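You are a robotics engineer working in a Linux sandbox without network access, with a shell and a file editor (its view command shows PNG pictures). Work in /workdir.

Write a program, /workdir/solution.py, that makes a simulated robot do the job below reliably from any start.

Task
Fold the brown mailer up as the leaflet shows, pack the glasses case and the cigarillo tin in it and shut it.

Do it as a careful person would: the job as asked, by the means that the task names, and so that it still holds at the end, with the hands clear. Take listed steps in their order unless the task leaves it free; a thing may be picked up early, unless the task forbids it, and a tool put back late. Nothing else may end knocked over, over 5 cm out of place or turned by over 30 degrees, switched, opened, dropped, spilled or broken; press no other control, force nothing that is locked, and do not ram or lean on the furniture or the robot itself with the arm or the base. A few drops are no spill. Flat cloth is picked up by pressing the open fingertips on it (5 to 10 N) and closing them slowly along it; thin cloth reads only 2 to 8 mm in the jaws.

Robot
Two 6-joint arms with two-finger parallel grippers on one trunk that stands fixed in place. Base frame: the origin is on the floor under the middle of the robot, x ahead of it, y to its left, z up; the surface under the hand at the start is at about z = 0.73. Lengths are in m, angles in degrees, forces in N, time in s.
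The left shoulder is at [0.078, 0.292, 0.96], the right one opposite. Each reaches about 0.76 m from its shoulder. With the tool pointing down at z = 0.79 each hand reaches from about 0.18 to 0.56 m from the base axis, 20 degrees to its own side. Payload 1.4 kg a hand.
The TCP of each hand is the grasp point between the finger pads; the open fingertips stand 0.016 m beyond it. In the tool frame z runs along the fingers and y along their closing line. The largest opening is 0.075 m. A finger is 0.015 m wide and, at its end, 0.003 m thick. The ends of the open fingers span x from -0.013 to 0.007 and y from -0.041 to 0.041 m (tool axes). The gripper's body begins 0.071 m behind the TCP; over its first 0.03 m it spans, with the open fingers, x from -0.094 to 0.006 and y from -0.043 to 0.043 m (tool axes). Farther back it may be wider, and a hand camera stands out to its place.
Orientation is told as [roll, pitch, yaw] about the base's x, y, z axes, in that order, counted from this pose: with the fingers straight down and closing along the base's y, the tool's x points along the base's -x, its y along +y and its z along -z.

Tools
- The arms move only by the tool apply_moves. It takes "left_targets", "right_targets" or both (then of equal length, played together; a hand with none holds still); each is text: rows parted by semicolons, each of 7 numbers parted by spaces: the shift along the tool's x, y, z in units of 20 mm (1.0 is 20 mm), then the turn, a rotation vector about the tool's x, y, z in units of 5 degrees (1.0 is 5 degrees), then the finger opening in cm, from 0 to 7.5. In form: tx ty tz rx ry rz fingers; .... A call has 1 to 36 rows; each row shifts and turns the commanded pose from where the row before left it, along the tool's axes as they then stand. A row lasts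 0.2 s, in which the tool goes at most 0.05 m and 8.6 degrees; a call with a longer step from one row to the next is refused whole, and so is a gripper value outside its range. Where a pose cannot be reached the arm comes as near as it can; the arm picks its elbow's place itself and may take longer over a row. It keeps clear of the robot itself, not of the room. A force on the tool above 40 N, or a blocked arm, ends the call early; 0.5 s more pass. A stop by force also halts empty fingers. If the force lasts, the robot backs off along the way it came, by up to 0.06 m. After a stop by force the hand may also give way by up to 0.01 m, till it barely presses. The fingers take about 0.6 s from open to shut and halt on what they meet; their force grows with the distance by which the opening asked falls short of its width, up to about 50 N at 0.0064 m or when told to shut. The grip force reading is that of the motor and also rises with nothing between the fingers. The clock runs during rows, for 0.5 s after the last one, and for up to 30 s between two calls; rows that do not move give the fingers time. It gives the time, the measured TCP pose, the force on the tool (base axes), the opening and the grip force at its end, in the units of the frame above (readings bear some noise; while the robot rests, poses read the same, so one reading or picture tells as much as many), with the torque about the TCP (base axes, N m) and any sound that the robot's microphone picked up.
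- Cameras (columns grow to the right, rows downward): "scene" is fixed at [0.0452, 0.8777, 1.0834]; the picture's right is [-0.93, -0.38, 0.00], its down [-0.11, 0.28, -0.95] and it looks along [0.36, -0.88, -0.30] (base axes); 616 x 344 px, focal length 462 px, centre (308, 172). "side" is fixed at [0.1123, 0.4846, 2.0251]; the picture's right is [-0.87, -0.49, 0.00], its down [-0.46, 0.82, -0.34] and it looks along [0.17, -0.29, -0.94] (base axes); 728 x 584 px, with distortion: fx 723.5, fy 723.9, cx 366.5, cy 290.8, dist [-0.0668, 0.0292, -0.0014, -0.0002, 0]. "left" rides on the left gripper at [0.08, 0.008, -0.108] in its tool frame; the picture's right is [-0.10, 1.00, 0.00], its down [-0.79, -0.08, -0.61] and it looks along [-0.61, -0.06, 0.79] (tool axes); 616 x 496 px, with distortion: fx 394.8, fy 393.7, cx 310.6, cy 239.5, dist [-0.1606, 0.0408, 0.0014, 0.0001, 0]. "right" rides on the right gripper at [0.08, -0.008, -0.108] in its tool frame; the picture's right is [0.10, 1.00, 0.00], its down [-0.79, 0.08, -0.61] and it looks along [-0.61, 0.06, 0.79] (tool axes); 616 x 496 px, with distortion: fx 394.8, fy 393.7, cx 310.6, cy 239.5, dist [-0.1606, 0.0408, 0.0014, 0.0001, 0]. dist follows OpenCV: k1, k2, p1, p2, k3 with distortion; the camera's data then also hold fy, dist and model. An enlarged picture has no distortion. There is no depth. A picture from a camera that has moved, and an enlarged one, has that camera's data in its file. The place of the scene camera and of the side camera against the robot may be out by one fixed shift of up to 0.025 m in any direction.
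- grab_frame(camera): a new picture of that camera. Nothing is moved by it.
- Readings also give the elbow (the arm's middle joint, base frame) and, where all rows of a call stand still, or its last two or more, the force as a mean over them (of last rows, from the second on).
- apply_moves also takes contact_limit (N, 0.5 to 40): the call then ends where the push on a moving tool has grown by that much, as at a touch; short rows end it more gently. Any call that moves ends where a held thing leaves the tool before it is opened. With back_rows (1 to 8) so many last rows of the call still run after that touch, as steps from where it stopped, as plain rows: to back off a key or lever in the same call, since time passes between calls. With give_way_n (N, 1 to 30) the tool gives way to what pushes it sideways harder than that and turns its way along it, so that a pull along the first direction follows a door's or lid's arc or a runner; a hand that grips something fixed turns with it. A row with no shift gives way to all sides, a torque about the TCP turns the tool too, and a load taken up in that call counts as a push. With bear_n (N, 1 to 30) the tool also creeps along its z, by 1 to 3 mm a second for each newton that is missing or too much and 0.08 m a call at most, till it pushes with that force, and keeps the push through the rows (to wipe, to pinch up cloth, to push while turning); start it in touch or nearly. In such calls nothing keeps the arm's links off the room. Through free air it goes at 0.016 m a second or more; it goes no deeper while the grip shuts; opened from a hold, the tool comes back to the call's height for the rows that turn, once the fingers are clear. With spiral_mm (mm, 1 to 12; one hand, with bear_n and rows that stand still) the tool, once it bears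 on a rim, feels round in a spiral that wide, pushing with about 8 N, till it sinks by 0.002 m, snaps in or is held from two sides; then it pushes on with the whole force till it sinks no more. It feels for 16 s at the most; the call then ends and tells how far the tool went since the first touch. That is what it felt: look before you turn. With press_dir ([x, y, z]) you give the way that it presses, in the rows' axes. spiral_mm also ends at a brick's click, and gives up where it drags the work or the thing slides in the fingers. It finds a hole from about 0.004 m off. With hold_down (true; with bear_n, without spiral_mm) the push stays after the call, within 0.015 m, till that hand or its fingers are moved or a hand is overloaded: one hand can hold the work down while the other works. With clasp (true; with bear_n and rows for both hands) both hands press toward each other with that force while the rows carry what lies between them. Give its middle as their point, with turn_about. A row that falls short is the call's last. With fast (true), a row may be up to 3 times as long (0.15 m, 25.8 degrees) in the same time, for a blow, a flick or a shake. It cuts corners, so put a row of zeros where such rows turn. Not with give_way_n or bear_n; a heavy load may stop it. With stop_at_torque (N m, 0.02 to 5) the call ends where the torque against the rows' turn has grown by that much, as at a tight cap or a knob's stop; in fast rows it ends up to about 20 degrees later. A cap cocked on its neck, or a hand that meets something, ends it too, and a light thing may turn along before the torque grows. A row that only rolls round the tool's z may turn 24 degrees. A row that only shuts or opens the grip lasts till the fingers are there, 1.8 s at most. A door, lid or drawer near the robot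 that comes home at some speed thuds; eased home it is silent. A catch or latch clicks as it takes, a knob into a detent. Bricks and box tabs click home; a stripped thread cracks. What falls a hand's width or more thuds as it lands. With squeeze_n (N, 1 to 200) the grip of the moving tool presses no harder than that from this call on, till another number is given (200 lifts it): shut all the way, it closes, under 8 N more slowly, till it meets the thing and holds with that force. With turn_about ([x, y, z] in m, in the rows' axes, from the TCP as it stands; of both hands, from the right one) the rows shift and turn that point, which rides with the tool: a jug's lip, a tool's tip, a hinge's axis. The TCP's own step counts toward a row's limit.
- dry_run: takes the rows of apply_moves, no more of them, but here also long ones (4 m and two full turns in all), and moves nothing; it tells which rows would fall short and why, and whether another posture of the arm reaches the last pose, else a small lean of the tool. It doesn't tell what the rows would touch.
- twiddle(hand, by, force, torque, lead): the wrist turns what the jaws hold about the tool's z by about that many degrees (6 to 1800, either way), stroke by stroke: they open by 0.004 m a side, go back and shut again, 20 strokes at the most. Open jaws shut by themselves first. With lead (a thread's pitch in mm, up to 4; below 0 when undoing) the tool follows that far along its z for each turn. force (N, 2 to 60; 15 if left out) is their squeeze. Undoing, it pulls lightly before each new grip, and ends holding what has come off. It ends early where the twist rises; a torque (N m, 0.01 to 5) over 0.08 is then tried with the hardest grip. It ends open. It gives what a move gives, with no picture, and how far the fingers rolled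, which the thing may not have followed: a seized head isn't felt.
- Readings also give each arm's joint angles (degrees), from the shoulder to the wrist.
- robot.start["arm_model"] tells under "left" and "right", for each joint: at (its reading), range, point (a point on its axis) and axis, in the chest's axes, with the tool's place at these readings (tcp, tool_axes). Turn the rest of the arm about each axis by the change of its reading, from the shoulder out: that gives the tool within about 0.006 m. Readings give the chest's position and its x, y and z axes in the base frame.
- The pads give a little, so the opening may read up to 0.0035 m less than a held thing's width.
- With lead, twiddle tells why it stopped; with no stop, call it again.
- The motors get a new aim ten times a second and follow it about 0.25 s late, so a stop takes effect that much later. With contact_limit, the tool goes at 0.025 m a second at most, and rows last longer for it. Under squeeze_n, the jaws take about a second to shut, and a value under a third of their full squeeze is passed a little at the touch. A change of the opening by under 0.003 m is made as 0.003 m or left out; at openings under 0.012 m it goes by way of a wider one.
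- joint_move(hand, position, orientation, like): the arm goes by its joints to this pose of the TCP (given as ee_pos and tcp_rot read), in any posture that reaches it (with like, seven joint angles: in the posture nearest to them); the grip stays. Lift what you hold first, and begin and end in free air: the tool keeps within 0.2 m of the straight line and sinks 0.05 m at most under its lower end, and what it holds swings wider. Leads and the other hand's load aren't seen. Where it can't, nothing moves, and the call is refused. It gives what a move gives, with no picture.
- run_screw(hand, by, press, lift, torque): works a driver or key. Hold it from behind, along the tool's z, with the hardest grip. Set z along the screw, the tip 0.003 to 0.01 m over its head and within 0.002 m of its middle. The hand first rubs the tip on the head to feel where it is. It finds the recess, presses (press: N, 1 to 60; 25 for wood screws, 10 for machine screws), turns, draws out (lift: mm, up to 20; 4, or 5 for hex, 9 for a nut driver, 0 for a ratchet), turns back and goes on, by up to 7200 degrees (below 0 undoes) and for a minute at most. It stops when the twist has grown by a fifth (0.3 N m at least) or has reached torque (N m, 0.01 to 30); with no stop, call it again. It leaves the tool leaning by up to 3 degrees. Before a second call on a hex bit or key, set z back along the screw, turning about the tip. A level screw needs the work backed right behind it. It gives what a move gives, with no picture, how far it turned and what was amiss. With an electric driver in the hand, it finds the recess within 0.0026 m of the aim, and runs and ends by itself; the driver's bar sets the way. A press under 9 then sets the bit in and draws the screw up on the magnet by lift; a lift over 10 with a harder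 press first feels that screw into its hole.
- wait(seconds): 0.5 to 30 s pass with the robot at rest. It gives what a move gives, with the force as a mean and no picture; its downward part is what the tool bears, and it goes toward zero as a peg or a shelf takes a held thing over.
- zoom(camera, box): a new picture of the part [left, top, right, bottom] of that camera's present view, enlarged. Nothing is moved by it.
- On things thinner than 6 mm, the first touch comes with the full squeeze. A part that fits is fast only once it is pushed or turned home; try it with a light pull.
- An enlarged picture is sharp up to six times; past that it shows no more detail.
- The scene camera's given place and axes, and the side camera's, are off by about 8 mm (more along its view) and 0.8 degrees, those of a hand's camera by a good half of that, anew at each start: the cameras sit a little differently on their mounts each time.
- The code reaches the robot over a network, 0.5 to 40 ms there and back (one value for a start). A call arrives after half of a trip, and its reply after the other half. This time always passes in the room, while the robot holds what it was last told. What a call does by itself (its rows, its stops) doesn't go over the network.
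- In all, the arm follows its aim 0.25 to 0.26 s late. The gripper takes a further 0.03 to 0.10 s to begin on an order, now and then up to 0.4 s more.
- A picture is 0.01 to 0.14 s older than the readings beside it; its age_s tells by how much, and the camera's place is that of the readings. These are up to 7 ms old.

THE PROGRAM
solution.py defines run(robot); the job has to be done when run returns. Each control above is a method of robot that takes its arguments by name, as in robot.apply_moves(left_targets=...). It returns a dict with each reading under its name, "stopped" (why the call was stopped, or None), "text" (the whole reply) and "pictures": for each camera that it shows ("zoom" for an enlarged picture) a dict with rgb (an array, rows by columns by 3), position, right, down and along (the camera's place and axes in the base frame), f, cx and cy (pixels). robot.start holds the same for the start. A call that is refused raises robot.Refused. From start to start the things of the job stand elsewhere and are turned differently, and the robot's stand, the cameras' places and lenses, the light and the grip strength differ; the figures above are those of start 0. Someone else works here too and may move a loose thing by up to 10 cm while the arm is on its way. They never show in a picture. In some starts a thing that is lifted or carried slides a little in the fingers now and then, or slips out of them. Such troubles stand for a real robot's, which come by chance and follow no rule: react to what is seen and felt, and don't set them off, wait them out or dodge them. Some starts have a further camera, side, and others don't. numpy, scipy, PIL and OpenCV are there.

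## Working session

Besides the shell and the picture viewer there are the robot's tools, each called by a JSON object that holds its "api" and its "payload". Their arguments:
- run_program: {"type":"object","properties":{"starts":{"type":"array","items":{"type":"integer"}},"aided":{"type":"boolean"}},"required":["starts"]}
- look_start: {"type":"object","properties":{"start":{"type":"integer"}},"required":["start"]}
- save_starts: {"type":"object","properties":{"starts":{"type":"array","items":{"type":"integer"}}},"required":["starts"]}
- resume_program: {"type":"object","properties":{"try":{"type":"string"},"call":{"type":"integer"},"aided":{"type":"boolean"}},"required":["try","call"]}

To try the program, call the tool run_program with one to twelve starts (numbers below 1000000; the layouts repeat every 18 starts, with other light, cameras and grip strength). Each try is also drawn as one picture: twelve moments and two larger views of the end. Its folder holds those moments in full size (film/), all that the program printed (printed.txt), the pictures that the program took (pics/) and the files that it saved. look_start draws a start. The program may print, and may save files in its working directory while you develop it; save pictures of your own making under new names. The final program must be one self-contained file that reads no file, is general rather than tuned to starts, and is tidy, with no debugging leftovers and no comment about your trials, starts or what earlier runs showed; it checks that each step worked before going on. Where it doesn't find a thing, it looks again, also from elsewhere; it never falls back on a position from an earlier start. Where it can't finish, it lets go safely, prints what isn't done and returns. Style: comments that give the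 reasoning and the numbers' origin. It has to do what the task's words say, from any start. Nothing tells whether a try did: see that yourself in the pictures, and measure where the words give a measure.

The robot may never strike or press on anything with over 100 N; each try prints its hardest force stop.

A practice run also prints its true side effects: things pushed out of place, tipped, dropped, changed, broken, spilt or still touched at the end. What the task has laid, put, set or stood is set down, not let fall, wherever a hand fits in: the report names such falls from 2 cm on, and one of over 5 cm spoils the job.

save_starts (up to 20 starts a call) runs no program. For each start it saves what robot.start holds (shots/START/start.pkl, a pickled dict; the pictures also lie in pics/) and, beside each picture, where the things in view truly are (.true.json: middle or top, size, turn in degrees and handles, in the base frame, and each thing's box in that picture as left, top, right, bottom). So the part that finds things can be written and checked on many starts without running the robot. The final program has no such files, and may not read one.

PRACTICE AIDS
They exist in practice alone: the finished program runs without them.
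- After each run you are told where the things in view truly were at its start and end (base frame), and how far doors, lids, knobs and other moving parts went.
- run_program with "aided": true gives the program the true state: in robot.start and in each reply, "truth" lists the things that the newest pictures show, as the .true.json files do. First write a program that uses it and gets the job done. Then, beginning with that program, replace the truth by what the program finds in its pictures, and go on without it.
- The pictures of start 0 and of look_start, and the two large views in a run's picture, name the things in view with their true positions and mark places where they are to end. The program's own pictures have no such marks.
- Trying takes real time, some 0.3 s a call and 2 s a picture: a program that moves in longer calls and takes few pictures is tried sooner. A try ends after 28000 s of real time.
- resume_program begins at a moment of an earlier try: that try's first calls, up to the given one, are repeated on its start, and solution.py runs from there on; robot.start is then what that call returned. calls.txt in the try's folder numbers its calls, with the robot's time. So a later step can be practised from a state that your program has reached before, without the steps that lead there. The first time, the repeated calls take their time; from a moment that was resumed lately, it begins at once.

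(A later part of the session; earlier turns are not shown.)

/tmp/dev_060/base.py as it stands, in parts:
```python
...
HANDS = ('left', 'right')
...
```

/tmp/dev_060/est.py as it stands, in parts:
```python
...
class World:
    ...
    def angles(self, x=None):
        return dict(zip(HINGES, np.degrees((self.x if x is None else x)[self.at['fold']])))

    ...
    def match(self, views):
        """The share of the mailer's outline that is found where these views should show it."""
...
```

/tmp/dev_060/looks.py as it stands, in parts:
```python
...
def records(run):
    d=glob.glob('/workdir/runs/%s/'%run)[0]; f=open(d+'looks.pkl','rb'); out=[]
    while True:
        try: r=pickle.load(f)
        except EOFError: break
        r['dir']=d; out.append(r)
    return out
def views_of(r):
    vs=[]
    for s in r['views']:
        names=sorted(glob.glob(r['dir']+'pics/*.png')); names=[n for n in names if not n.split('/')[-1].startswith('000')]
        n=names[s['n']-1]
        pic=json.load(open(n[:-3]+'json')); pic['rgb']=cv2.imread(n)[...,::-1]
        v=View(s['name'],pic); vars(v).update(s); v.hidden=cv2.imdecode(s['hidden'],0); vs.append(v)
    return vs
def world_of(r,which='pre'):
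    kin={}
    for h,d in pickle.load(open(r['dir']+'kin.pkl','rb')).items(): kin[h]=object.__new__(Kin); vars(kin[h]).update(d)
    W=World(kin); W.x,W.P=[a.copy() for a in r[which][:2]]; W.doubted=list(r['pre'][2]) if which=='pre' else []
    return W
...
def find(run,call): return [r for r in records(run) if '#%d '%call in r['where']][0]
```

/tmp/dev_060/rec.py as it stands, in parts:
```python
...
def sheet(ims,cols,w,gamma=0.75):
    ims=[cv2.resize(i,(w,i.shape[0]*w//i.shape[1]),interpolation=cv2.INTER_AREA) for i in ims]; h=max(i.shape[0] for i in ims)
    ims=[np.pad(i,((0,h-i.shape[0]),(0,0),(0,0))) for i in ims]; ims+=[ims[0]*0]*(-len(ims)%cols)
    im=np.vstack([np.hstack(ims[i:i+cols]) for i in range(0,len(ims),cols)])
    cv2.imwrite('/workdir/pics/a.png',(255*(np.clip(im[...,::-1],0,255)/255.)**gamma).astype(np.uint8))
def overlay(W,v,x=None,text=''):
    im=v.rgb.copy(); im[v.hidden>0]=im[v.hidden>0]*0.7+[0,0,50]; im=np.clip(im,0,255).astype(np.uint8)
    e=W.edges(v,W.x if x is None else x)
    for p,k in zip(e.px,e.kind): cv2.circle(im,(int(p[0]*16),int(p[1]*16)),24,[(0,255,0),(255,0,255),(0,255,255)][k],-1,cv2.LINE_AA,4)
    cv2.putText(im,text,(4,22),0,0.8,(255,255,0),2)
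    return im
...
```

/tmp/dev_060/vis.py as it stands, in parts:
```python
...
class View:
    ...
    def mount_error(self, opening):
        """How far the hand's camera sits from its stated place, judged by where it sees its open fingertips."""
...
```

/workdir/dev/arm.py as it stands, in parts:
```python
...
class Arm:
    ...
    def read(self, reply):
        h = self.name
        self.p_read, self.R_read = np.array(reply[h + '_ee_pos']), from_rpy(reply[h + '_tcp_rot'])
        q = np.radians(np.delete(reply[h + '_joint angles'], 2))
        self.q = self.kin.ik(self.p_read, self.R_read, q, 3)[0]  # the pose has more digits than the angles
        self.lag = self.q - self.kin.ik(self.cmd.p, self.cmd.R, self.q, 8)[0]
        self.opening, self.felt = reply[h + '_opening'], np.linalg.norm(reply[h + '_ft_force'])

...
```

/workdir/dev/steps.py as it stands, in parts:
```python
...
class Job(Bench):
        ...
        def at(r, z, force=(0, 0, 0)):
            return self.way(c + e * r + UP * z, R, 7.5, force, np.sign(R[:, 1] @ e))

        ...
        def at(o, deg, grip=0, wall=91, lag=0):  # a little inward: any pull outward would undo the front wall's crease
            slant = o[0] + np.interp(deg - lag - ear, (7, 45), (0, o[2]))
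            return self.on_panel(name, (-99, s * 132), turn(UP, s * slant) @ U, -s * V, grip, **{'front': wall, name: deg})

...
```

View /workdir/pics/a.png

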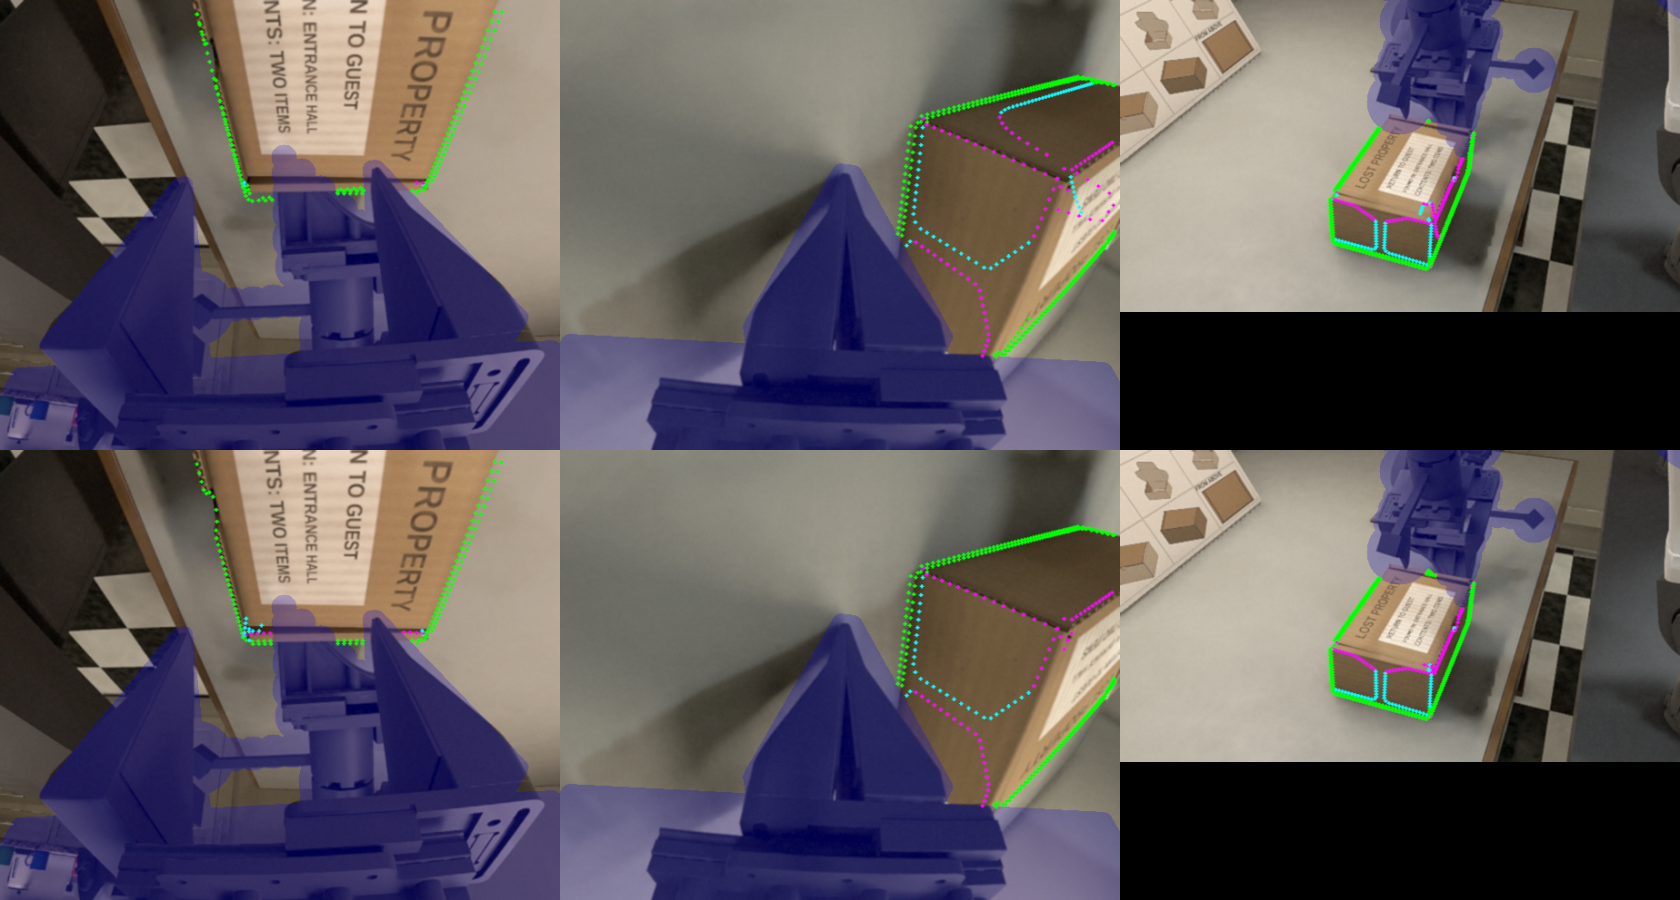

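```bash
cd /workdir; awk '/^-- 11 /,/^-- 13/' runs/062_start41/log.txt | grep -v "lift_off" | cut -c1-220; echo; for r in runs/06[12]_*; do echo $r $(awk '/^-- 11 /,/^-- 13/' $r/log.txt | grep -o "box [0-9]* [0-9]* -*[0-9]* t\|case [0-9]* [0-9]* [0-9]* -*[0-9]*\|tin [0-9]* [0-9]* [0-9]* -*[0-9]*" | awk '{a[$1]=$0} END{print a["box"], a["case"], a["tin"]}'); done
```

```text
-- 11 pack the glasses case #323
497.7 #324 travel:1041 | lid=-4 box 379 172 6 t0 | l [-57 247 221] e[-2 -3 -3] g75 F[-2 0 -1]
   best (1, 27, 27)
   best 10
503.3 #325 travel:1041 | lid=-2 box 379 171 6 t0 | r [95 -390 112] e[-2 -3 -2] g75 F[-5 0 0]
506.0 #327 travel:1041 | back=89 | r [140 -431 42] e[-3 1 -2] g75 F[1 0 1]
510.4 #333 pick_up:1757 |  | r [140 -432 16] e[-3 0 3] g75 F[-1 1 3]
513.1 #334 pick_up:1759 |  case 567 -229 748 236 t0 | r [140 -435 16] e[-3 -2 3] g52 F[-1 0 6]
514.7 #335 pick_up:1762 |  case 566 -228 770 236 t0 | r [139 -434 36] e[-4 -2 -7] g52 F[1 0 -2]
520.7 #336 travel:1041 |  case 368 -34 828 6 t8 | r [-41 -199 97] e[-5 -2 -7] g52 F[2 1 -2]
520.7 #339 pack:1783 0.4s LOOK m0.81 box [2.3 5.9 0.2]  
523.9 #340 pack:1785 |  case 399 166 826 5 t9 | r [12 -2 97] e[3 -5 -8] g52 F[-4 -4 -2]
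527.7 #346 pack:1788 |  case 393 166 822 6 t9 | r [7 -3 91] e[-3 -5 -3] g52 F[2 2 -2]
532.6 #351 pack:1790 |  case 394 168 747 6 t8 | r [6 0 18] e[-3 -3 -6] g52 F[0 1 0]
533.8 #352 pack:1794 |  case 395 169 747 6 t8 | r [8 1 18] e[-2 -1 8] g52 F[1 0 8]
534.9 #353 pack:1795 | back=87 box 382 172 6 t0 case 398 170 744 7 t0 | r [12 3 19] e[3 1 7] g59 F[0 1 3]
537.2 #354 pack:1796 | back=89 case 399 170 743 7 t0 | r [-13 -15 109] e[-2 3 -5] g59 F[3 4 1]
537.2 #357 pack:1797 0.4s LOOK m0.88 box [2.6 5.4 0.6]  
-- 12 pack the cigarillo tin #357
539.5 #358 travel:1041 |  | l [-56 249 222] e[0 -1 -2] g75 F[-1 0 0]
   best (1, 27, 27)
   best 0
546.2 #359 travel:1041 |  | r [43 -465 120] e[-4 -1 -2] g75 F[-4 1 0]
549.2 #361 travel:1041 |  | r [75 -495 41] e[-3 2 -2] g75 F[2 0 -1]
552.9 #366 pick_up:1757 |  | r [75 -498 16] e[-3 0 3] g75 F[-1 1 4]
556.0 #367 pick_up:1759 |   tin 516 -301 747 235 t0 | r [75 -501 15] e[-3 -4 2] g48 F[-1 0 5]
557.3 #368 pick_up:1762 |   tin 513 -300 769 235 t1 | r [73 -498 37] e[-5 -1 -7] g48 F[0 -1 -2]
563.5 #369 travel:1041 |   tin 374 -32 829 6 t9 | r [-39 -197 99] e[-3 1 -6] g48 F[2 1 -2]
563.5 #372 pack:1783 0.4s LOOK m0.81 box [2.7 5.5 0.7] front-3 
567.0 #373 pack:1785 |   tin 400 167 826 5 t9 | r [11 -3 97] e[1 -5 -7] g48 F[-5 -5 -1]
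569.3 #377 pack:1788 |   tin 395 167 818 6 t8 | r [3 -2 88] e[-6 -5 -6] g48 F[1 0 -1]
573.8 #382 pack:1790 |   tin 398 169 768 6 t9 | r [6 1 40] e[-4 -1 -6] g48 F[-1 0 0]
574.9 #383 pack:1794 |   tin 399 172 767 6 t9 | r [7 4 39] e[-2 1 8] g48 F[-1 -1 5]
576.1 #384 pack:1795 | lid=-3 box 383 172 6 t0 case 398 172 743 6 t0  tin 401 174 763 6 t0 | r [11 6 39] e[2 4 6] g55 F[2 1 5]
578.2 #385 pack:1796 |  | r [-12 -16 112] e[-1 2 -3] g55 F[4 3 -1]
578.2 #388 pack:1797 0.4s LOOK m0.88 box [2.5 5.6 0.8]  
-- 13 fold the flap #388

runs/061_start39 box 393 166 -1 t case 386 173 743 0 tin 385 166 763 -1
runs/061_start41 box 384 103 0 t case 388 101 743 -1 tin 391 148 792 1
runs/061_start42 box 384 168 2 t case 379 175 743 2 tin 376 172 763 2
runs/061_start43 box 385 158 3 t case 383 158 743 2 tin 378 156 763 3
runs/061_start44 box 383 170 2 t case 379 177 743 182 tin 375 172 763 182
runs/061_start45 box 384 165 4 t case 380 163 743 5 tin 381 165 763 4
runs/061_start46 box 378 165 2 t case 379 167 743 2 tin 386 165 763 1
runs/061_start47 box 377 168 1 t case 369 170 743 181 tin 367 168 763 181
runs/061_start49 box 378 169 1 t case 372 173 743 181 tin 369 172 763 181
runs/061_start51 box 379 162 -1 t case 373 163 743 180 tin 373 167 763 179
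runs/061_start52
runs/061_start53 box 385 169 0 t case 382 172 743 0 tin 379 172 763 1
runs/062_start41 box 383 172 6 t case 398 172 743 6 tin 401 174 763 6
runs/062_start52
runs/062_start54 box 377 176 4 t case 385 176 743 185 tin 379 174 763 184
runs/062_start55 box 381 169 1 t case 387 162 743 182 tin 388 170 763 181
runs/062_start56 box 385 172 1 t case 391 176 743 1 tin 391 176 763 2
runs/062_start58 box 385 166 1 t case 392 166 743 2 tin 388 166 763 1
runs/062_start60
runs/062_start62 box 379 161 1 t case 385 160 743 182 tin 382 163 763 181
runs/062_start63 box 384 162 3 t case 391 169 743 4 tin 391 164 763 4
runs/062_start65 box 382 172 6 t case 387 171 743 186 tin 383 172 763 186
runs/062_start66 box 379 186 3 t case 383 190 743 4 tin 386 185 763 3
runs/062_start68 box 387 176 4 t case 394 181 743 4 tin 394 175 763 4
```

```bash
cd /workdir; awk '/^-- 13 /,/^END/' runs/062_start41/log.txt | grep -v "lift_off\|travel" | cut -c1-220 | head -60
```

```text
-- 13 fold the flap #388
   hold left [-59.  47.  49.] [ -0. -40. -90.]
586.5 #393 hold:1270 0.3s LOOK m0.88 box [2.4 6.  0.7]  
588.4 #394 hold:1273 |  | l [-63 47 46] e[-4 0 -3] g30 F[1 0 1]
589.7 #395 hold:1274 | lid=-2 box 381 172 7 t0 case 396 172 744 7 t0  tin 399 174 763 6 t0 | l [-62 47 44] e[-3 0 -4] g3 F[1 0 0]
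591.1 #396 hold:1278 |  case 396 172 743 7 t0 | l [-62 47 45] e[-3 0 -3] g3 F[1 -1 7]
   option (90, 104)
596.5 #400 flap:1832 0.6s LOOK m0.84 box [2.7 4.4 0.9]  
598.7 #401 flap:1833 |  box 381 171 6 t0 | r [65 -44 204] e[-1 1 -2] g40 F[-3 -1 1]
602.7 #406 flap:1835 | lid=-6 flap=5 box 381 172 6 t0 case 396 172 743 7 t0 | r [67 -43 207] e[0 2 1] g2 F[1 1 0]
611.2 #408 flap:1837 | lid=-3 flap=108 | r [44 -44 187] e[2 1 8] g2 F[-4 0 3] l [-61 48 45] e[-4 0 -4] g3 F[1 -1 6]
614.2 #409 flap:1838 | flap=64 | r [48 -44 200] e[3 1 4] g2 F[0 1 0] l [-60 49 44] e[-3 0 -4] g3 F[1 -1 7]
615.5 #410 let_go:1233 | flap=59 | r [47 -45 198] e[2 0 2] g30 F[-2 1 -1]
   best 0.06
616.8 #411 let_go:1240 |  case 396 172 743 6 t0 | r [46 -110 191] e[1 -5 -5] g30 F[2 1 -2]
616.8 #414 flap:1841 1.7s LOOK m0.75 box [3.1 3.7 1. ]  
-- 14 fold the right wing #414
   option (-90, 75, 0)
622.6 #418 wing:1867 0.6s LOOK m0.76 box [2.5 4.  1.1]  
624.6 #419 wing:1869 |  box 380 172 6 t0 | r [115 -132 118] e[-6 2 -5] g75 F[-4 -1 0]
631.4 #420 wing:1872 | lid=-1 wingR=172 box 381 172 6 t0 case 397 172 743 6 t0 | r [57 -52 125] e[-6 7 0] g8 F[4 3 0] l [-59 49 45] e[-3 0 -4] g3 F[-1 0 7]
634.1 #421 wing:1873 |  | r [57 -53 125] e[-6 7 0] g8 F[1 4 -1]
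636.4 #422 wing:1875 | wingR=99 case 396 172 743 6 t0 | r [63 -139 123] e[4 -2 -4] g73 F[4 0 0] l [-59 49 45] e[-3 0 -4] g3 F[0 0 8]
636.4 #425 wing:1877 1.9s LOOK m0.58 box [2.9 3.9 0.9] lid+4 flap-9 wingR+6 
-- 15 fold the left wing #425
640.1 #426 let_go:1233 |  | l [-60 49 44] e[-3 0 -5] g29 F[0 0 0]
   best 0.05
641.7 #427 let_go:1240 |  | l [-61 81 98] e[-4 0 -2] g29 F[-1 0 -1]
   hold right [-59. -26.  48.] [  0. -25.  90.]
646.6 #431 hold:1270 0.7s LOOK m0.73 box [2.4 5.8 1. ] lid+5 flap-9 wingR+7 
648.6 #432 hold:1273 |  | r [-61 -27 44] e[-2 -1 -3] g30 F[0 0 2]
650.0 #433 hold:1274 |  box 388 173 6 t0 case 404 173 743 6 t0  tin 406 175 763 6 t0 | r [-61 -24 45] e[-2 2 -3] g2 F[1 0 4]
651.3 #434 hold:1278 |  | r [-61 -23 45] e[-2 3 -3] g2 F[0 -1 10]
   option (90, 38, 0)
659.9 #438 wing:1867 0.7s LOOK m0.76 box [0.4 5.9 0.7] lid+4 flap-8 wingR+6 
662.0 #439 wing:1869 |  | l [116 134 121] e[-3 -1 -5] g75 F[1 2 0]
668.8 #440 wing:1872 | back=90 wingL=172 lid=1 case 404 173 744 6 t0 | l [58 55 129] e[-2 -7 3] g7 F[-2 -3 -1] r [-66 -24 45] e[-2 3 -3] g2 F[-1 -1 10]
671.5 #441 wing:1873 |  | l [57 55 130] e[-2 -7 3] g7 F[-1 -2 0]
673.9 #442 wing:1875 | wingL=98 case 404 173 743 6 t0 | l [56 141 125] e[1 1 -1] g75 F[-3 -1 0] r [-65 -24 45] e[-1 3 -3] g2 F[-1 -2 9]
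673.9 #445 wing:1877 2.1s LOOK m0.78 box [2.8 4.7 0.4] wingL+30 flap-8 wingR+5 
-- 16 shut the lid #445
   hold right [-25. -96.  71.] [50.  0.  0.]
677.8 #446 let_go:1233 |  | r [-68 -24 44] e[-2 2 -4] g30 F[0 0 1]
   best 0.05
679.2 #447 let_go:1240 | lid=-0 | r [-65 -48 99] e[1 -1 -1] g30 F[0 0 -2]
685.8 #451 hold:1270 0.4s LOOK m0.86 box [2.2 6.5 0.2] wingL+30 flap-8 wingR+8 
687.2 #452 hold:1276 |  | r [-29 -95 76] e[-4 1 0] g0 F[0 -1 2]
692.2 #457 hold:1278 |  | r [-26 -94 75] e[-1 2 4] g0 F[-1 0 16]
   option (30, 0)
701.8 #462 shut:1927 0.4s LOOK m0.85 box [ 2.2  7.3 -0. ] wingL+31 flap-8 wingR+7 
706.0 #463 shut:1929 | lid=12 flap=115 | l [26 -23 158] e[-5 1 -1] g52 F[-6 1 8]
707.9 #464 shut:1930 | lid=14  tin 407 175 763 6 t0 | l [20 -23 156] e[0 1 1] g43 F[-6 1 8]
715.1 #465 shut:1932 | back=91 topR=95 innerR=85 lid=84 flap=95 wingR=133  tin 407 182 763 5 t0 | l [-37 -21 82] e[5 2 7] g75 F[-3 2 18]
717.4 #466 shut:1933 | lid=83 flap=96 wingR=124 | l [-45 -18 124] e[-3 5 -1] g75 F[-1 0 -1]
717.4 #469 shut:1934 7.1s LOOK m0.96 box [1.3 9.8 0.1] wingL+31 flap+31 wingR-18 
731.5 #471 shut:1939 | outerR=90 lid=85 flap=94 wingR=140  tin 408 186 763 4 t0 | l [-47 -22 81] e[-8 2 8] g0 F[-3 1 21]
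734.1 #472 shut:1940 | wingR=149  tin 408 194 763 2 t0 | l [-44 -24 171] e[-5 -1 -2] g0 F[0 0 -2]
734.1 #475 shut:1941 5.6s LOOK m0.96 box [ 2.   8.1 -0. ] wingL+31 flap-7 wingR-44 
746.8 #477 shut:1939 | wingR=147 | l [-47 -22 82] e[-7 2 10] g0 F[-1 2 21]
749.3 #478 shut:1940 | wingR=148 | l [-45 -24 170] e[-5 0 -2] g0 F[0 0 -1]
```

```bash
cd /workdir; cat > /tmp/l3.py <<'E'
exec(open('/workdir/dev/looks.py').read())
ims=[]
for run,call in (('062_start41',451),('062_start41',462)):
    r=find(run,call); V_=views_of(r); W=world_of(r,'post')
    print(run,{k: round(v) for k,v in W.angles().items() if k in ('lid','flap','wingL','wingR','back','front')}, {k:round(v) for k,v in r['folds'].items()})
    ims+=[overlay(W,v) for v in V_]
    for h in HANDS: print(h, np.degrees(W.x[W.at[h]]), W.x[W.at[h+' cam'][:3]]*1000, np.degrees(W.x[W.at[h+' cam'][3:]]), W.x[W.at[h+' base']]*1000, np.degrees(W.x[W.at[h+' play']]))
    print(W.x[W.at['scene']]*1000)
sheet(ims,3,560)
E
python3 /tmp/l3.py; grep -h "LOOK\|CALIB\|^--" runs/062_start41/log.txt | cut -c1-120 | head -90
```

```text
062_start41 {'front': 90, 'back': 89, 'lid': 2, 'flap': 50, 'wingL': 128, 'wingR': 106} {'front': 90, 'fearL': 90, 'outerL': 90, 'topL': 81, 'fearR': 90, 'innerL': 98, 'back': 90, 'bearL': 90, 'outerR': 90, 'topR': 79, 'bearR': 90, 'innerR': 100, 'wingL': 98, 'lid': 0, 'flap': 58, 'wingR': 99}
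left [-0.8  0.  -0.4 -3.  -0.4  1.2  0.   0.   0.7  1.3] [-3.6  0.5  7.5] [-0.  -0.4 -0.4] [-12.7   1.4   0.8] [-0.1 -0.  -0.  -0.   0.2 -0.1]
right [ 0.3  0.5  0.2 -1.2  0.9  1.8  0.   0.1  1.8  2.1] [-7.   7.2 16.1] [ 0.3 -0.2  1.3] [-5.  -3.9 10.7] [-0.2  0.1  0.1  0.2  0.1 -0.1]
[  1.5  -0.6  -9.3   6.8 -15.9   9.5]
062_start41 {'front': 90, 'back': 89, 'lid': 1, 'flap': 51, 'wingL': 128, 'wingR': 105} {'front': 90, 'fearL': 90, 'outerL': 90, 'topL': 81, 'fearR': 90, 'innerL': 98, 'back': 90, 'bearL': 90, 'outerR': 90, 'topR': 80, 'bearR': 90, 'innerR': 100, 'wingL': 98, 'lid': 0, 'flap': 58, 'wingR': 99}
left [-0.8  0.  -0.4 -3.  -0.4  1.2  0.   0.   0.8  1.3] [-3.6  0.5  7.5] [-0.  -0.4 -0.4] [-12.7   1.6   0.7] [ 0.   0.   0.   0.1 -0.  -0. ]
right [ 0.3  0.5  0.2 -1.2  0.9  1.8  0.   0.   1.8  2. ] [-7.   7.2 15.9] [ 0.3 -0.2  1.3] [-5.  -4.  10.5] [-0.1  0.2  0.2  0.3 -0.1 -0.3]
[  1.6  -0.4  -9.3   6.8 -15.9   9.2]
-- 0 find the mailer #0
 38.5 #22 attempt:2007 CALIB m0.68 box [4.1 8.  0.9]  
-- 1 fold the left back ear #22
 44.2 #26 hold:1270 0.4s LOOK m0.88 box [3.4 8.4 0.8]  
 52.1 #32 raise_edge:1418 0.4s LOOK m0.86 box [4.4 7.3 0.8]  
 61.4 #42 raise_edge:1428 1.0s LOOK m0.90 box [4.2 7.8 0.8]  
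 76.0 #50 crease_flat:1482 1.1s LOOK m0.89 box [4.3 7.7 0.8]  
-- 2 slide the mailer within reach #50
 87.0 #56 drag:1365 0.4s LOOK m0.89 box [3.2 7.9 0.5]  
 96.5 #64 drag:1371 0.4s LOOK m0.90 box [3.4 6.7 0.1]  
-- 3 fold the right back ear #64
100.0 #68 hold:1270 0.4s LOOK m0.87 box [ 2.8  6.4 -0. ]  
108.2 #74 raise_edge:1418 0.4s LOOK m0.81 box [3.8 6.6 0.4]  
119.3 #86 raise_edge:1428 0.9s LOOK m0.84 box [4.1 6.2 0.5]  
133.8 #94 crease_flat:1482 1.0s LOOK m0.87 box [3.1 6.4 0.2] bearR-3 
-- 4 raise the front wall #94
144.8 #100 hold:1270 0.4s LOOK m0.85 box [2.8 7.1 0.2] bearR-3 
155.1 #106 raise_edge:1418 0.3s LOOK m0.82 box [2.9 7.2 0.2] bearR-3 
168.1 #116 raise_edge:1428 0.8s LOOK m0.87 box [2.4 7.2 0.2] bearR-3 
184.3 #124 crease_flat:1482 2.4s LOOK m0.90 box [2.8 6.7 0.3] bearR-3 
-- 5 fold the left front ear #124
193.2 #129 hold:1270 0.4s LOOK m0.91 box [3.3 6.2 0.5] bearR-3 
199.2 #134 front_ear:1538 0.3s LOOK m0.88 box [1.9 6.5 0.5] bearR-8 
218.4 #142 front_ear:1547 1.0s LOOK m0.93 box [3.3 5.5 0.9] bearR-8 
-- 6 crease the left side #142
225.4 #147 hold:1270 0.4s LOOK m0.88 box [2.2 5.9 0.9] bearR-3 
232.8 #153 raise_edge:1418 0.4s LOOK m0.80 box [2.  6.  0.9] bearR-3 
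247.9 #165 raise_edge:1428 1.0s LOOK m0.86 box [1.8 7.6 0.8] bearR-3 
262.8 #173 side_up:1573 2.1s LOOK m0.85 box [1.8 6.8 0.8] topL+3 
-- 7 fold the right front ear #173
270.9 #178 hold:1270 0.4s LOOK m0.88 box [1.9 6.4 0.9] topL+3 
278.3 #183 front_ear:1538 0.4s LOOK m0.86 box [2.  6.3 0.9] topL+3 
298.1 #191 front_ear:1547 1.0s LOOK m0.87 box [2.4 6.6 1. ]  
-- 8 crease the right side #191
304.0 #196 hold:1270 0.4s LOOK m0.89 box [2.3 6.4 1.1]  
311.0 #202 raise_edge:1418 0.4s LOOK m0.88 box [2.3 6.3 1. ]  
325.9 #214 raise_edge:1428 0.9s LOOK m0.81 box [2.5 6.1 1.1] topL+3 topR-11 
345.0 #222 side_up:1573 1.8s LOOK m0.93 box [2.5 6.2 1.1] topL+4 topR-3 
-- 9 raise the back wall and roll the right side #222
356.8 #228 hold:1270 0.4s LOOK m0.91 box [2.9 6.4 1.1] topL+3 topR-3 
363.4 #233 back_wall:1591 0.4s LOOK m0.88 box [2.6 6.5 0.9] topL+4 topR-3 
372.0 #240 back_wall:1617 0.9s LOOK m0.85 box [3.2 6.2 0.7] topL+5 topR-3 
382.9 #248 back_wall:1606 0.9s LOOK m0.88 box [3.2 5.6 0.2] front+3 topL+5 topR-3 
391.0 #253 back_wall:1617 1.0s LOOK m0.85 box [2.7 5.9 0.9] front+3 topL+4 
402.3 #260 back_wall:1617 0.9s LOOK m0.84 box [2.8 5.2 0.6] front+3 topL+3 
412.6 #267 back_wall:1611 0.8s LOOK m0.87 box [3.  4.6 0.4] front+3 topL+4 back-3 lid+5 
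420.8 #272 roll:1673 0.3s LOOK m0.92 box [2.5 4.8 0.9] front+3 topL+4 back-3 
455.9 #296 roll:1685 0.3s LOOK m0.86 box [ 1.1  5.  -0.2] front+3 topL+4 
459.8 #301 first_side:1701 1.1s LOOK m0.86 box [3.5 5.  0.7] front+3 topL+5 
-- 10 roll the left side #301
464.9 #305 hold:1270 0.4s LOOK m0.85 box [2.5 7.3 0.5] topL+5 
472.3 #310 roll:1673 0.7s LOOK m0.67 box [ 1.7  8.6 -0.1] topL+4 
492.4 #323 roll:1685 0.4s LOOK m0.82 box [2.7 6.5 0.4]  
-- 11 pack the glasses case #323
520.7 #339 pack:1783 0.4s LOOK m0.81 box [2.3 5.9 0.2]  
537.2 #357 pack:1797 0.4s LOOK m0.88 box [2.6 5.4 0.6]  
-- 12 pack the cigarillo tin #357
563.5 #372 pack:1783 0.4s LOOK m0.81 box [2.7 5.5 0.7] front-3 
578.2 #388 pack:1797 0.4s LOOK m0.88 box [2.5 5.6 0.8]  
-- 13 fold the flap #388
586.5 #393 hold:1270 0.3s LOOK m0.88 box [2.4 6.  0.7]  
596.5 #400 flap:1832 0.6s LOOK m0.84 box [2.7 4.4 0.9]  
616.8 #414 flap:1841 1.7s LOOK m0.75 box [3.1 3.7 1. ]  
-- 14 fold the right wing #414
622.6 #418 wing:1867 0.6s LOOK m0.76 box [2.5 4.  1.1]  
636.4 #425 wing:1877 1.9s LOOK m0.58 box [2.9 3.9 0.9] lid+4 flap-9 wingR+6 
-- 15 fold the left wing #425
646.6 #431 hold:1270 0.7s LOOK m0.73 box [2.4 5.8 1. ] lid+5 flap-9 wingR+7 
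659.9 #438 wing:1867 0.7s LOOK m0.76 box [0.4 5.9 0.7] lid+4 flap-8 wingR+6 
673.9 #445 wing:1877 2.1s LOOK m0.78 box [2.8 4.7 0.4] wingL+30 flap-8 wingR+5 
-- 16 shut the lid #445
685.8 #451 hold:1270 0.4s LOOK m0.86 box [2.2 6.5 0.2] wingL+30 flap-8 wingR+8 
701.8 #462 shut:1927 0.4s LOOK m0.85 box [ 2.2  7.3 -0. ] wingL+31 flap-8 wingR+7 
717.4 #469 shut:1934 7.1s LOOK m0.96 box [1.3 9.8 0.1] wingL+31 flap+31 wingR-18 
734.1 #475 shut:1941 5.6s LOOK m0.96 box [ 2.   8.1 -0. ] wingL+31 flap-7 wingR-44 
749.3 #481 shut:1941 5.5s LOOK m0.97 box [ 2.2  7.8 -0.1] wingL+31 flap-7 wingR-43 
764.5 #487 shut:1941 5.4s LOOK m0.97 box [ 2.1  7.8 -0. ] wingL+31 flap-7 wingR-43 
779.6 #493 shut:1941 5.5s LOOK m0.97 box [ 2.2  7.7 -0.1] wingL+31 flap-7 wingR-43 
```

View /workdir/pics/a.png

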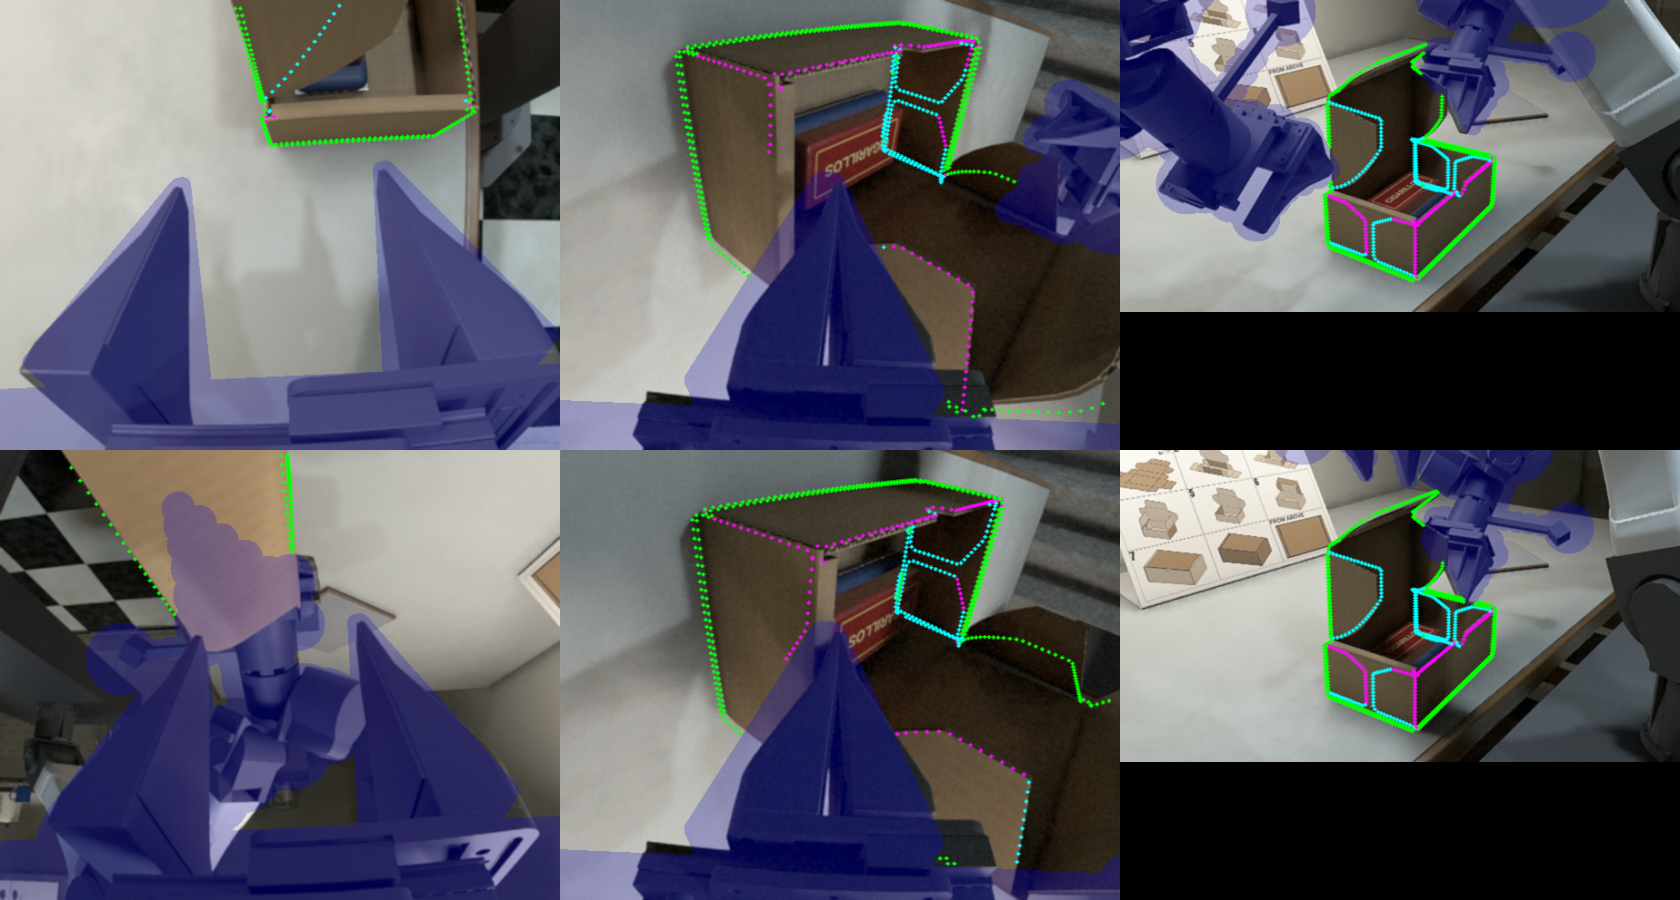

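```bash
cd /workdir; sed -n 110,184p dev/vis.py; grep -H "^arms" runs/06[12]_*/log.txt | cut -c1-160 | sed 's/{.*//; s/runs.//; s/.log.txt:arms//'
```

```text
        self.c = np.array([pic['cx'], pic['cy']]) - 0.5
        self.dist = np.array(pic.get('dist', np.zeros(5)), float)
        self.size = np.array(pic['rgb'].shape[1::-1])
        self.rgb = cv2.GaussianBlur(pic['rgb'].astype(np.float32), (0, 0), 0.7)
        red, _, blue = cv2.split(self.rgb)
        # The brown card is about 0.25 warmer than the grey table, in light and in shade; the 25 damps dark grain.
        self.warm = (red - blue) / (red + blue + 25)
        self.light = np.log(self.rgb.mean(2) + 12)
        self.hidden = np.zeros(self.warm.shape, np.uint8)
        self.q = self.bend = None

    def pix(self, C):
        """Pixels of points in the camera's frame."""
        x, y = np.moveaxis(C[..., :2] / np.maximum(C[..., 2:], 1e-3), -1, 0)
        r2 = np.minimum(x * x + y * y, 1.6)
        k1, k2, p1, p2, k3 = self.dist
        g = 1 + r2 * (k1 + r2 * (k2 + r2 * k3))
        d = [x * g + 2 * p1 * x * y + p2 * (r2 + 2 * x * x), y * g + p1 * (r2 + 2 * y * y) + 2 * p2 * x * y]
        return np.clip(np.stack(d, -1) * self.f + self.c, -5000, 5000)

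    def rays(self, px):
        """Directions, in the camera's frame, of these pixels."""
        K = np.array([[self.f[0], 0, self.c[0]], [0, self.f[1], self.c[1]], [0, 0, 1]])
        px = np.asarray(px, float).reshape(-1, 1, 2)
        xy = cv2.undistortPointsIter(px, K, self.dist, None, None, (3, 20, 1e-6))[:, 0]
        return np.column_stack([xy, np.ones(len(xy))])

    def sees(self, px):
        inside = (px > 5).all(-1) & (px < self.size - 6).all(-1)
        col, row = np.moveaxis(np.clip(px, 0, self.size - 1).astype(int), -1, 0)
        return inside & (self.hidden[row, col] == 0)

    def hide_shape(self, C):
        """Leaves out the convex shape with these corners, and a rim of 7 pixels."""
        hull = cv2.convexHull(self.pix(C).astype(np.int32))
        cv2.fillConvexPoly(self.hidden, hull, 1)
        cv2.polylines(self.hidden, [hull], True, 1, 14)

    def hide_balls(self, C, radii):
        for c, r in zip(C, radii):
            if c[2] > r and np.abs(c[:2]).max() < 1.2 * c[2] + r:
                size = self.f[0] * (r + 0.006) * np.linalg.norm(c) / c[2] ** 2
                cv2.circle(self.hidden, self.pix(c).astype(int).tolist(), int(size), 1, -1)

    def card(self):
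        """+1 where the colour is the card's, -1 where it is not, 0 where the robot is in the way."""
        smooth = cv2.blur(self.warm, (5, 5))
        seen = smooth[(self.hidden == 0) & (self.light > np.median(self.light) - 0.5)]
        table = np.percentile(seen, 20) if len(seen) else 0  # takes the camera's colour cast out
        return np.clip((smooth - table - 0.11) / 0.04, -1, 1) * (self.hidden == 0)

    def fingertip(self, guess):
        """The pixel of the dark fingertip near the guess, if it stands out against what lies behind it."""
        x, y = np.round(guess).astype(int)
        win = cv2.resize(self.rgb[y - 40:y + 50, x - 45:x + 45].mean(2), None, fx=4, fy=4, interpolation=cv2.INTER_CUBIC)
        dark, light = np.percentile(win[240:], 10), np.percentile(win[:160], 25)
        n, labels, stats, _ = cv2.connectedComponentsWithStats((win < (dark + light) / 2).astype(np.uint8))
        fingers = [i for i in range(1, n) if stats[i, 1] + stats[i, 3] == len(win) and stats[i, 4] > 3000]
        if light < dark * 1.5 + 8 or len(fingers) != 1 or stats[fingers[0], 1] < 8:
            return None
        rows, cols = np.nonzero(labels == fingers[0])
        end = rows < rows.min() + 24
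        if not 300 < end.sum() < 1400:
            return None
        return (np.array([cols[end].mean(), rows[end].mean()]) + 0.5) / 4 - 0.5 + [x - 45, y - 40]

    def mount_error(self, opening):
        """How far the hand's camera sits from its stated place, judged by where it sees its open fingertips."""
        mid, half = APEX * [1, 0, 1] - self.p, V * (APEX[1] - (0.075 - opening) / 2)
        px = [self.fingertip(self.pix((mid + s * half) @ self.R)) for s in (-1, 1)]
        if px[0] is None or px[1] is None:
            return None
        r = self.rays(px) @ self.R.T
        tips = r * np.linalg.lstsq(np.stack([-r[0], r[1]], 1), 2 * half, rcond=None)[0][:, None]
        return mid - tips.mean(0) if np.linalg.norm(tips[1] - tips[0] - 2 * half) < 0.002 else None
061_start39 [-0.1  0.   0.  -1.7  0.4 -1.5] [-0.1  0.2  0.  -1.1  0.9  4. ] [-1.8 -4.8 -1. ] [-1.1 -1.9 -3.2] 
061_start41 [-1.  -0.1 -0.1 -3.2 -0.2  1.7] [ 0.1  0.6 -0.  -0.9  0.7  2.2] [-2.9  0.2  7.5] [-8.1  8.  17. ] 
061_start42 [ 0.1 -0.1  0.4  2.5  1.2  0.2] [ 0.7  0.2 -0.1 -3.4  5.1  1.8] [-2.8 -0.1 -3.6] [-4.9  4.8 -4. ] 
061_start43 [-0.2  0.1  0.3 -1.  -1.  -0.4] [-0.2  0.2 -0.  -3.  -0.5  1.6] [ 2.7  0.9 -2.2] [ 5.   1.4 -6.3] 
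061_start44 [-0.1  0.4  0.1 -3.   0.9  0.8] [0.1 0.  0.2 0.1 1.8 4.4] [ 9.2 -3.5 -8. ] [ 3.7  3.6 -6. ] 
061_start45 [-0.8  0.1  0.2  2.  -3.5  1. ] [-0.4  0.5  0.  -3.9  0.5 -3.6] [-1.  -1.3 -3.7] [-8.2  0.8  1.8] 
061_start46 [-0.1 -0.   0.2 -2.6  0.2 -1.7] [-0.6  0.6  1.  -6.8 -1.  -1.2] [-3.5 -0.2 -2.4] [ 0.9 -1.6  6.4] 
061_start47 [-0.1 -0.1  0.6  6.1  0.6 -0.1] [-0.1  0.1  0.   0.4  0.  -2.5] [  8.6   5.7 -11.6] [-1.2  2.2  0.3] 
061_start49 [-0.2  0.1 -0.1 -2.2  1.   2.5] [-0.3  0.7  0.3 -1.3 -0.5 -3.4] [-2.   0.6 -2.2] [ 3.8 -1.7 -4.6] 
061_start51 [-0.2 -0.1  0.2 -2.2 -0.9 -1.5] [ 0.   0.5  0.3 -0.3  0.9 -4.3] [ 3.3 -3.   1.8] [-1.1  0.5  1.6] 
061_start52 [-0.1  0.   0.1 -2.1  0.6 -0.4] [ 0.8  0.1 -0.3  1.5  4.  -2.4] [ 4.3  1.3 -1.1] [ 4.6  4.2 -7. ] 
061_start53 [-0.3  0.   0.1  0.6 -1.2  1.9] [-0.   0.1  0.1 -0.7  0.8  2.1] [-4.7  2.4  3.4] [ 7.   2.7 -4. ] 
062_start41 [-1.  -0.1 -0.  -3.1 -0.2  1.8] [ 0.1  0.6 -0.  -0.9  0.6  2.2] [-3.   0.2  7.5] [-8.6  8.2 17.6] 
062_start52 [-0.1  0.   0.1 -2.1  0.7 -0.4] [ 0.8  0.1 -0.3  1.4  4.  -2.3] [ 4.3  1.3 -1.2] [ 4.7  4.2 -6.9] 
062_start54 [ 0.1 -0.1  0.  -3.6  1.9 -3.3] [ 0.3  0.3 -0.1 -3.1  3.4  1.6] [1.8 2.4 2.5] [-1.3  4.1  5. ] 
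062_start55 [-0.1 -0.2  0.3  2.7  0.2  0.4] [ 0.   0.3 -0.  -2.7  0.5  1.3] [-3.9 -0.7  0.6] [ 5.   0.6 -8.6] 
062_start56 [0.  0.2 0.1 1.3 2.1 0.3] [-0.2  0.3  0.2 -0.2 -0.6 -2. ] [-5.3 -1.   6.7] [ 1.2 -1.5  3.1] 
062_start58 [ 0.2  0.3  0.3  1.   2.1 -3.6] [-0.2  0.2  0.2 -3.6  0.4 -0.7] [ 0.8  0.9 -0.7] [-0.5  0.1 -1.6] 
062_start60 [-0.  -0.   0.3  2.4  1.5 -0.2] [ 0.6  0.3 -0.2 -3.4  5.   1.4] [ 1.5  1.1 -7.5] [  3.4  -2.4 -12.1] 
062_start62 [-0.1  0.3  0.1 -2.6  1.   1.2] [0.1 0.  0.2 0.3 1.7 4.4] [ 6.9  1.5 -6.3] [ 4.1 -1.1  5.4] 
062_start63 [-0.6  0.   0.2  2.2 -3.4  0.7] [-0.3  0.3  0.1 -3.7  0.8 -3.1] [-8.6  1.2  5.7] [-2.1 -5.4  0.8] 
062_start65 [-0.1 -0.1  0.4  6.3  0.7 -0.5] [-0.1  0.2  0.1  0.4  0.1 -2.8] [ 5.4 -0.8 -5. ] [ 2.3 -1.7  0.1] 
062_start66 [-0.   0.1  0.1 -0.9  1.6  1.1] [ 0.4  0.3 -0.1 -3.9  1.5 -4.5] [1.6 2.1 0.2] [-3.9  2.4  1.7] 
062_start68 [-0.1  0.1  0.  -0.5  0.4  3. ] [ 0.1  0.3 -0.1  0.5  0.9 -1.2] [-4.7 -4.1 -3.3] [3.8 0.9 1.8] 
```

```bash
cd /workdir; cat > /tmp/l4.py <<'E'
exec(open('/workdir/dev/looks.py').read())
r=records('062_start41')[0]; V_=views_of(r); W=world_of(r,'post')
ims=[]
for v in V_:
    if v.name in HANDS:
        e=v.mount_error(0.075); print(v.name, None if e is None else e*1000, 'match %.2f'%W.match([v]))
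        if v.name=='right': ims.append(overlay(W,v))
sheet(ims[-6:],3,560)
E
python3 /tmp/l4.py
```

```text
left None match 0.74
right None match 0.49
left None match 0.62
right None match 0.25
left [-2.7 -0.1  7.6] match 0.91
left [-3.3 -0.6  7.1] match 0.78
left [-2.4  0.3  7.4] match 0.93
right [-9.7  9.  18.3] match 0.39
right None match 0.10
right None match 0.93
```

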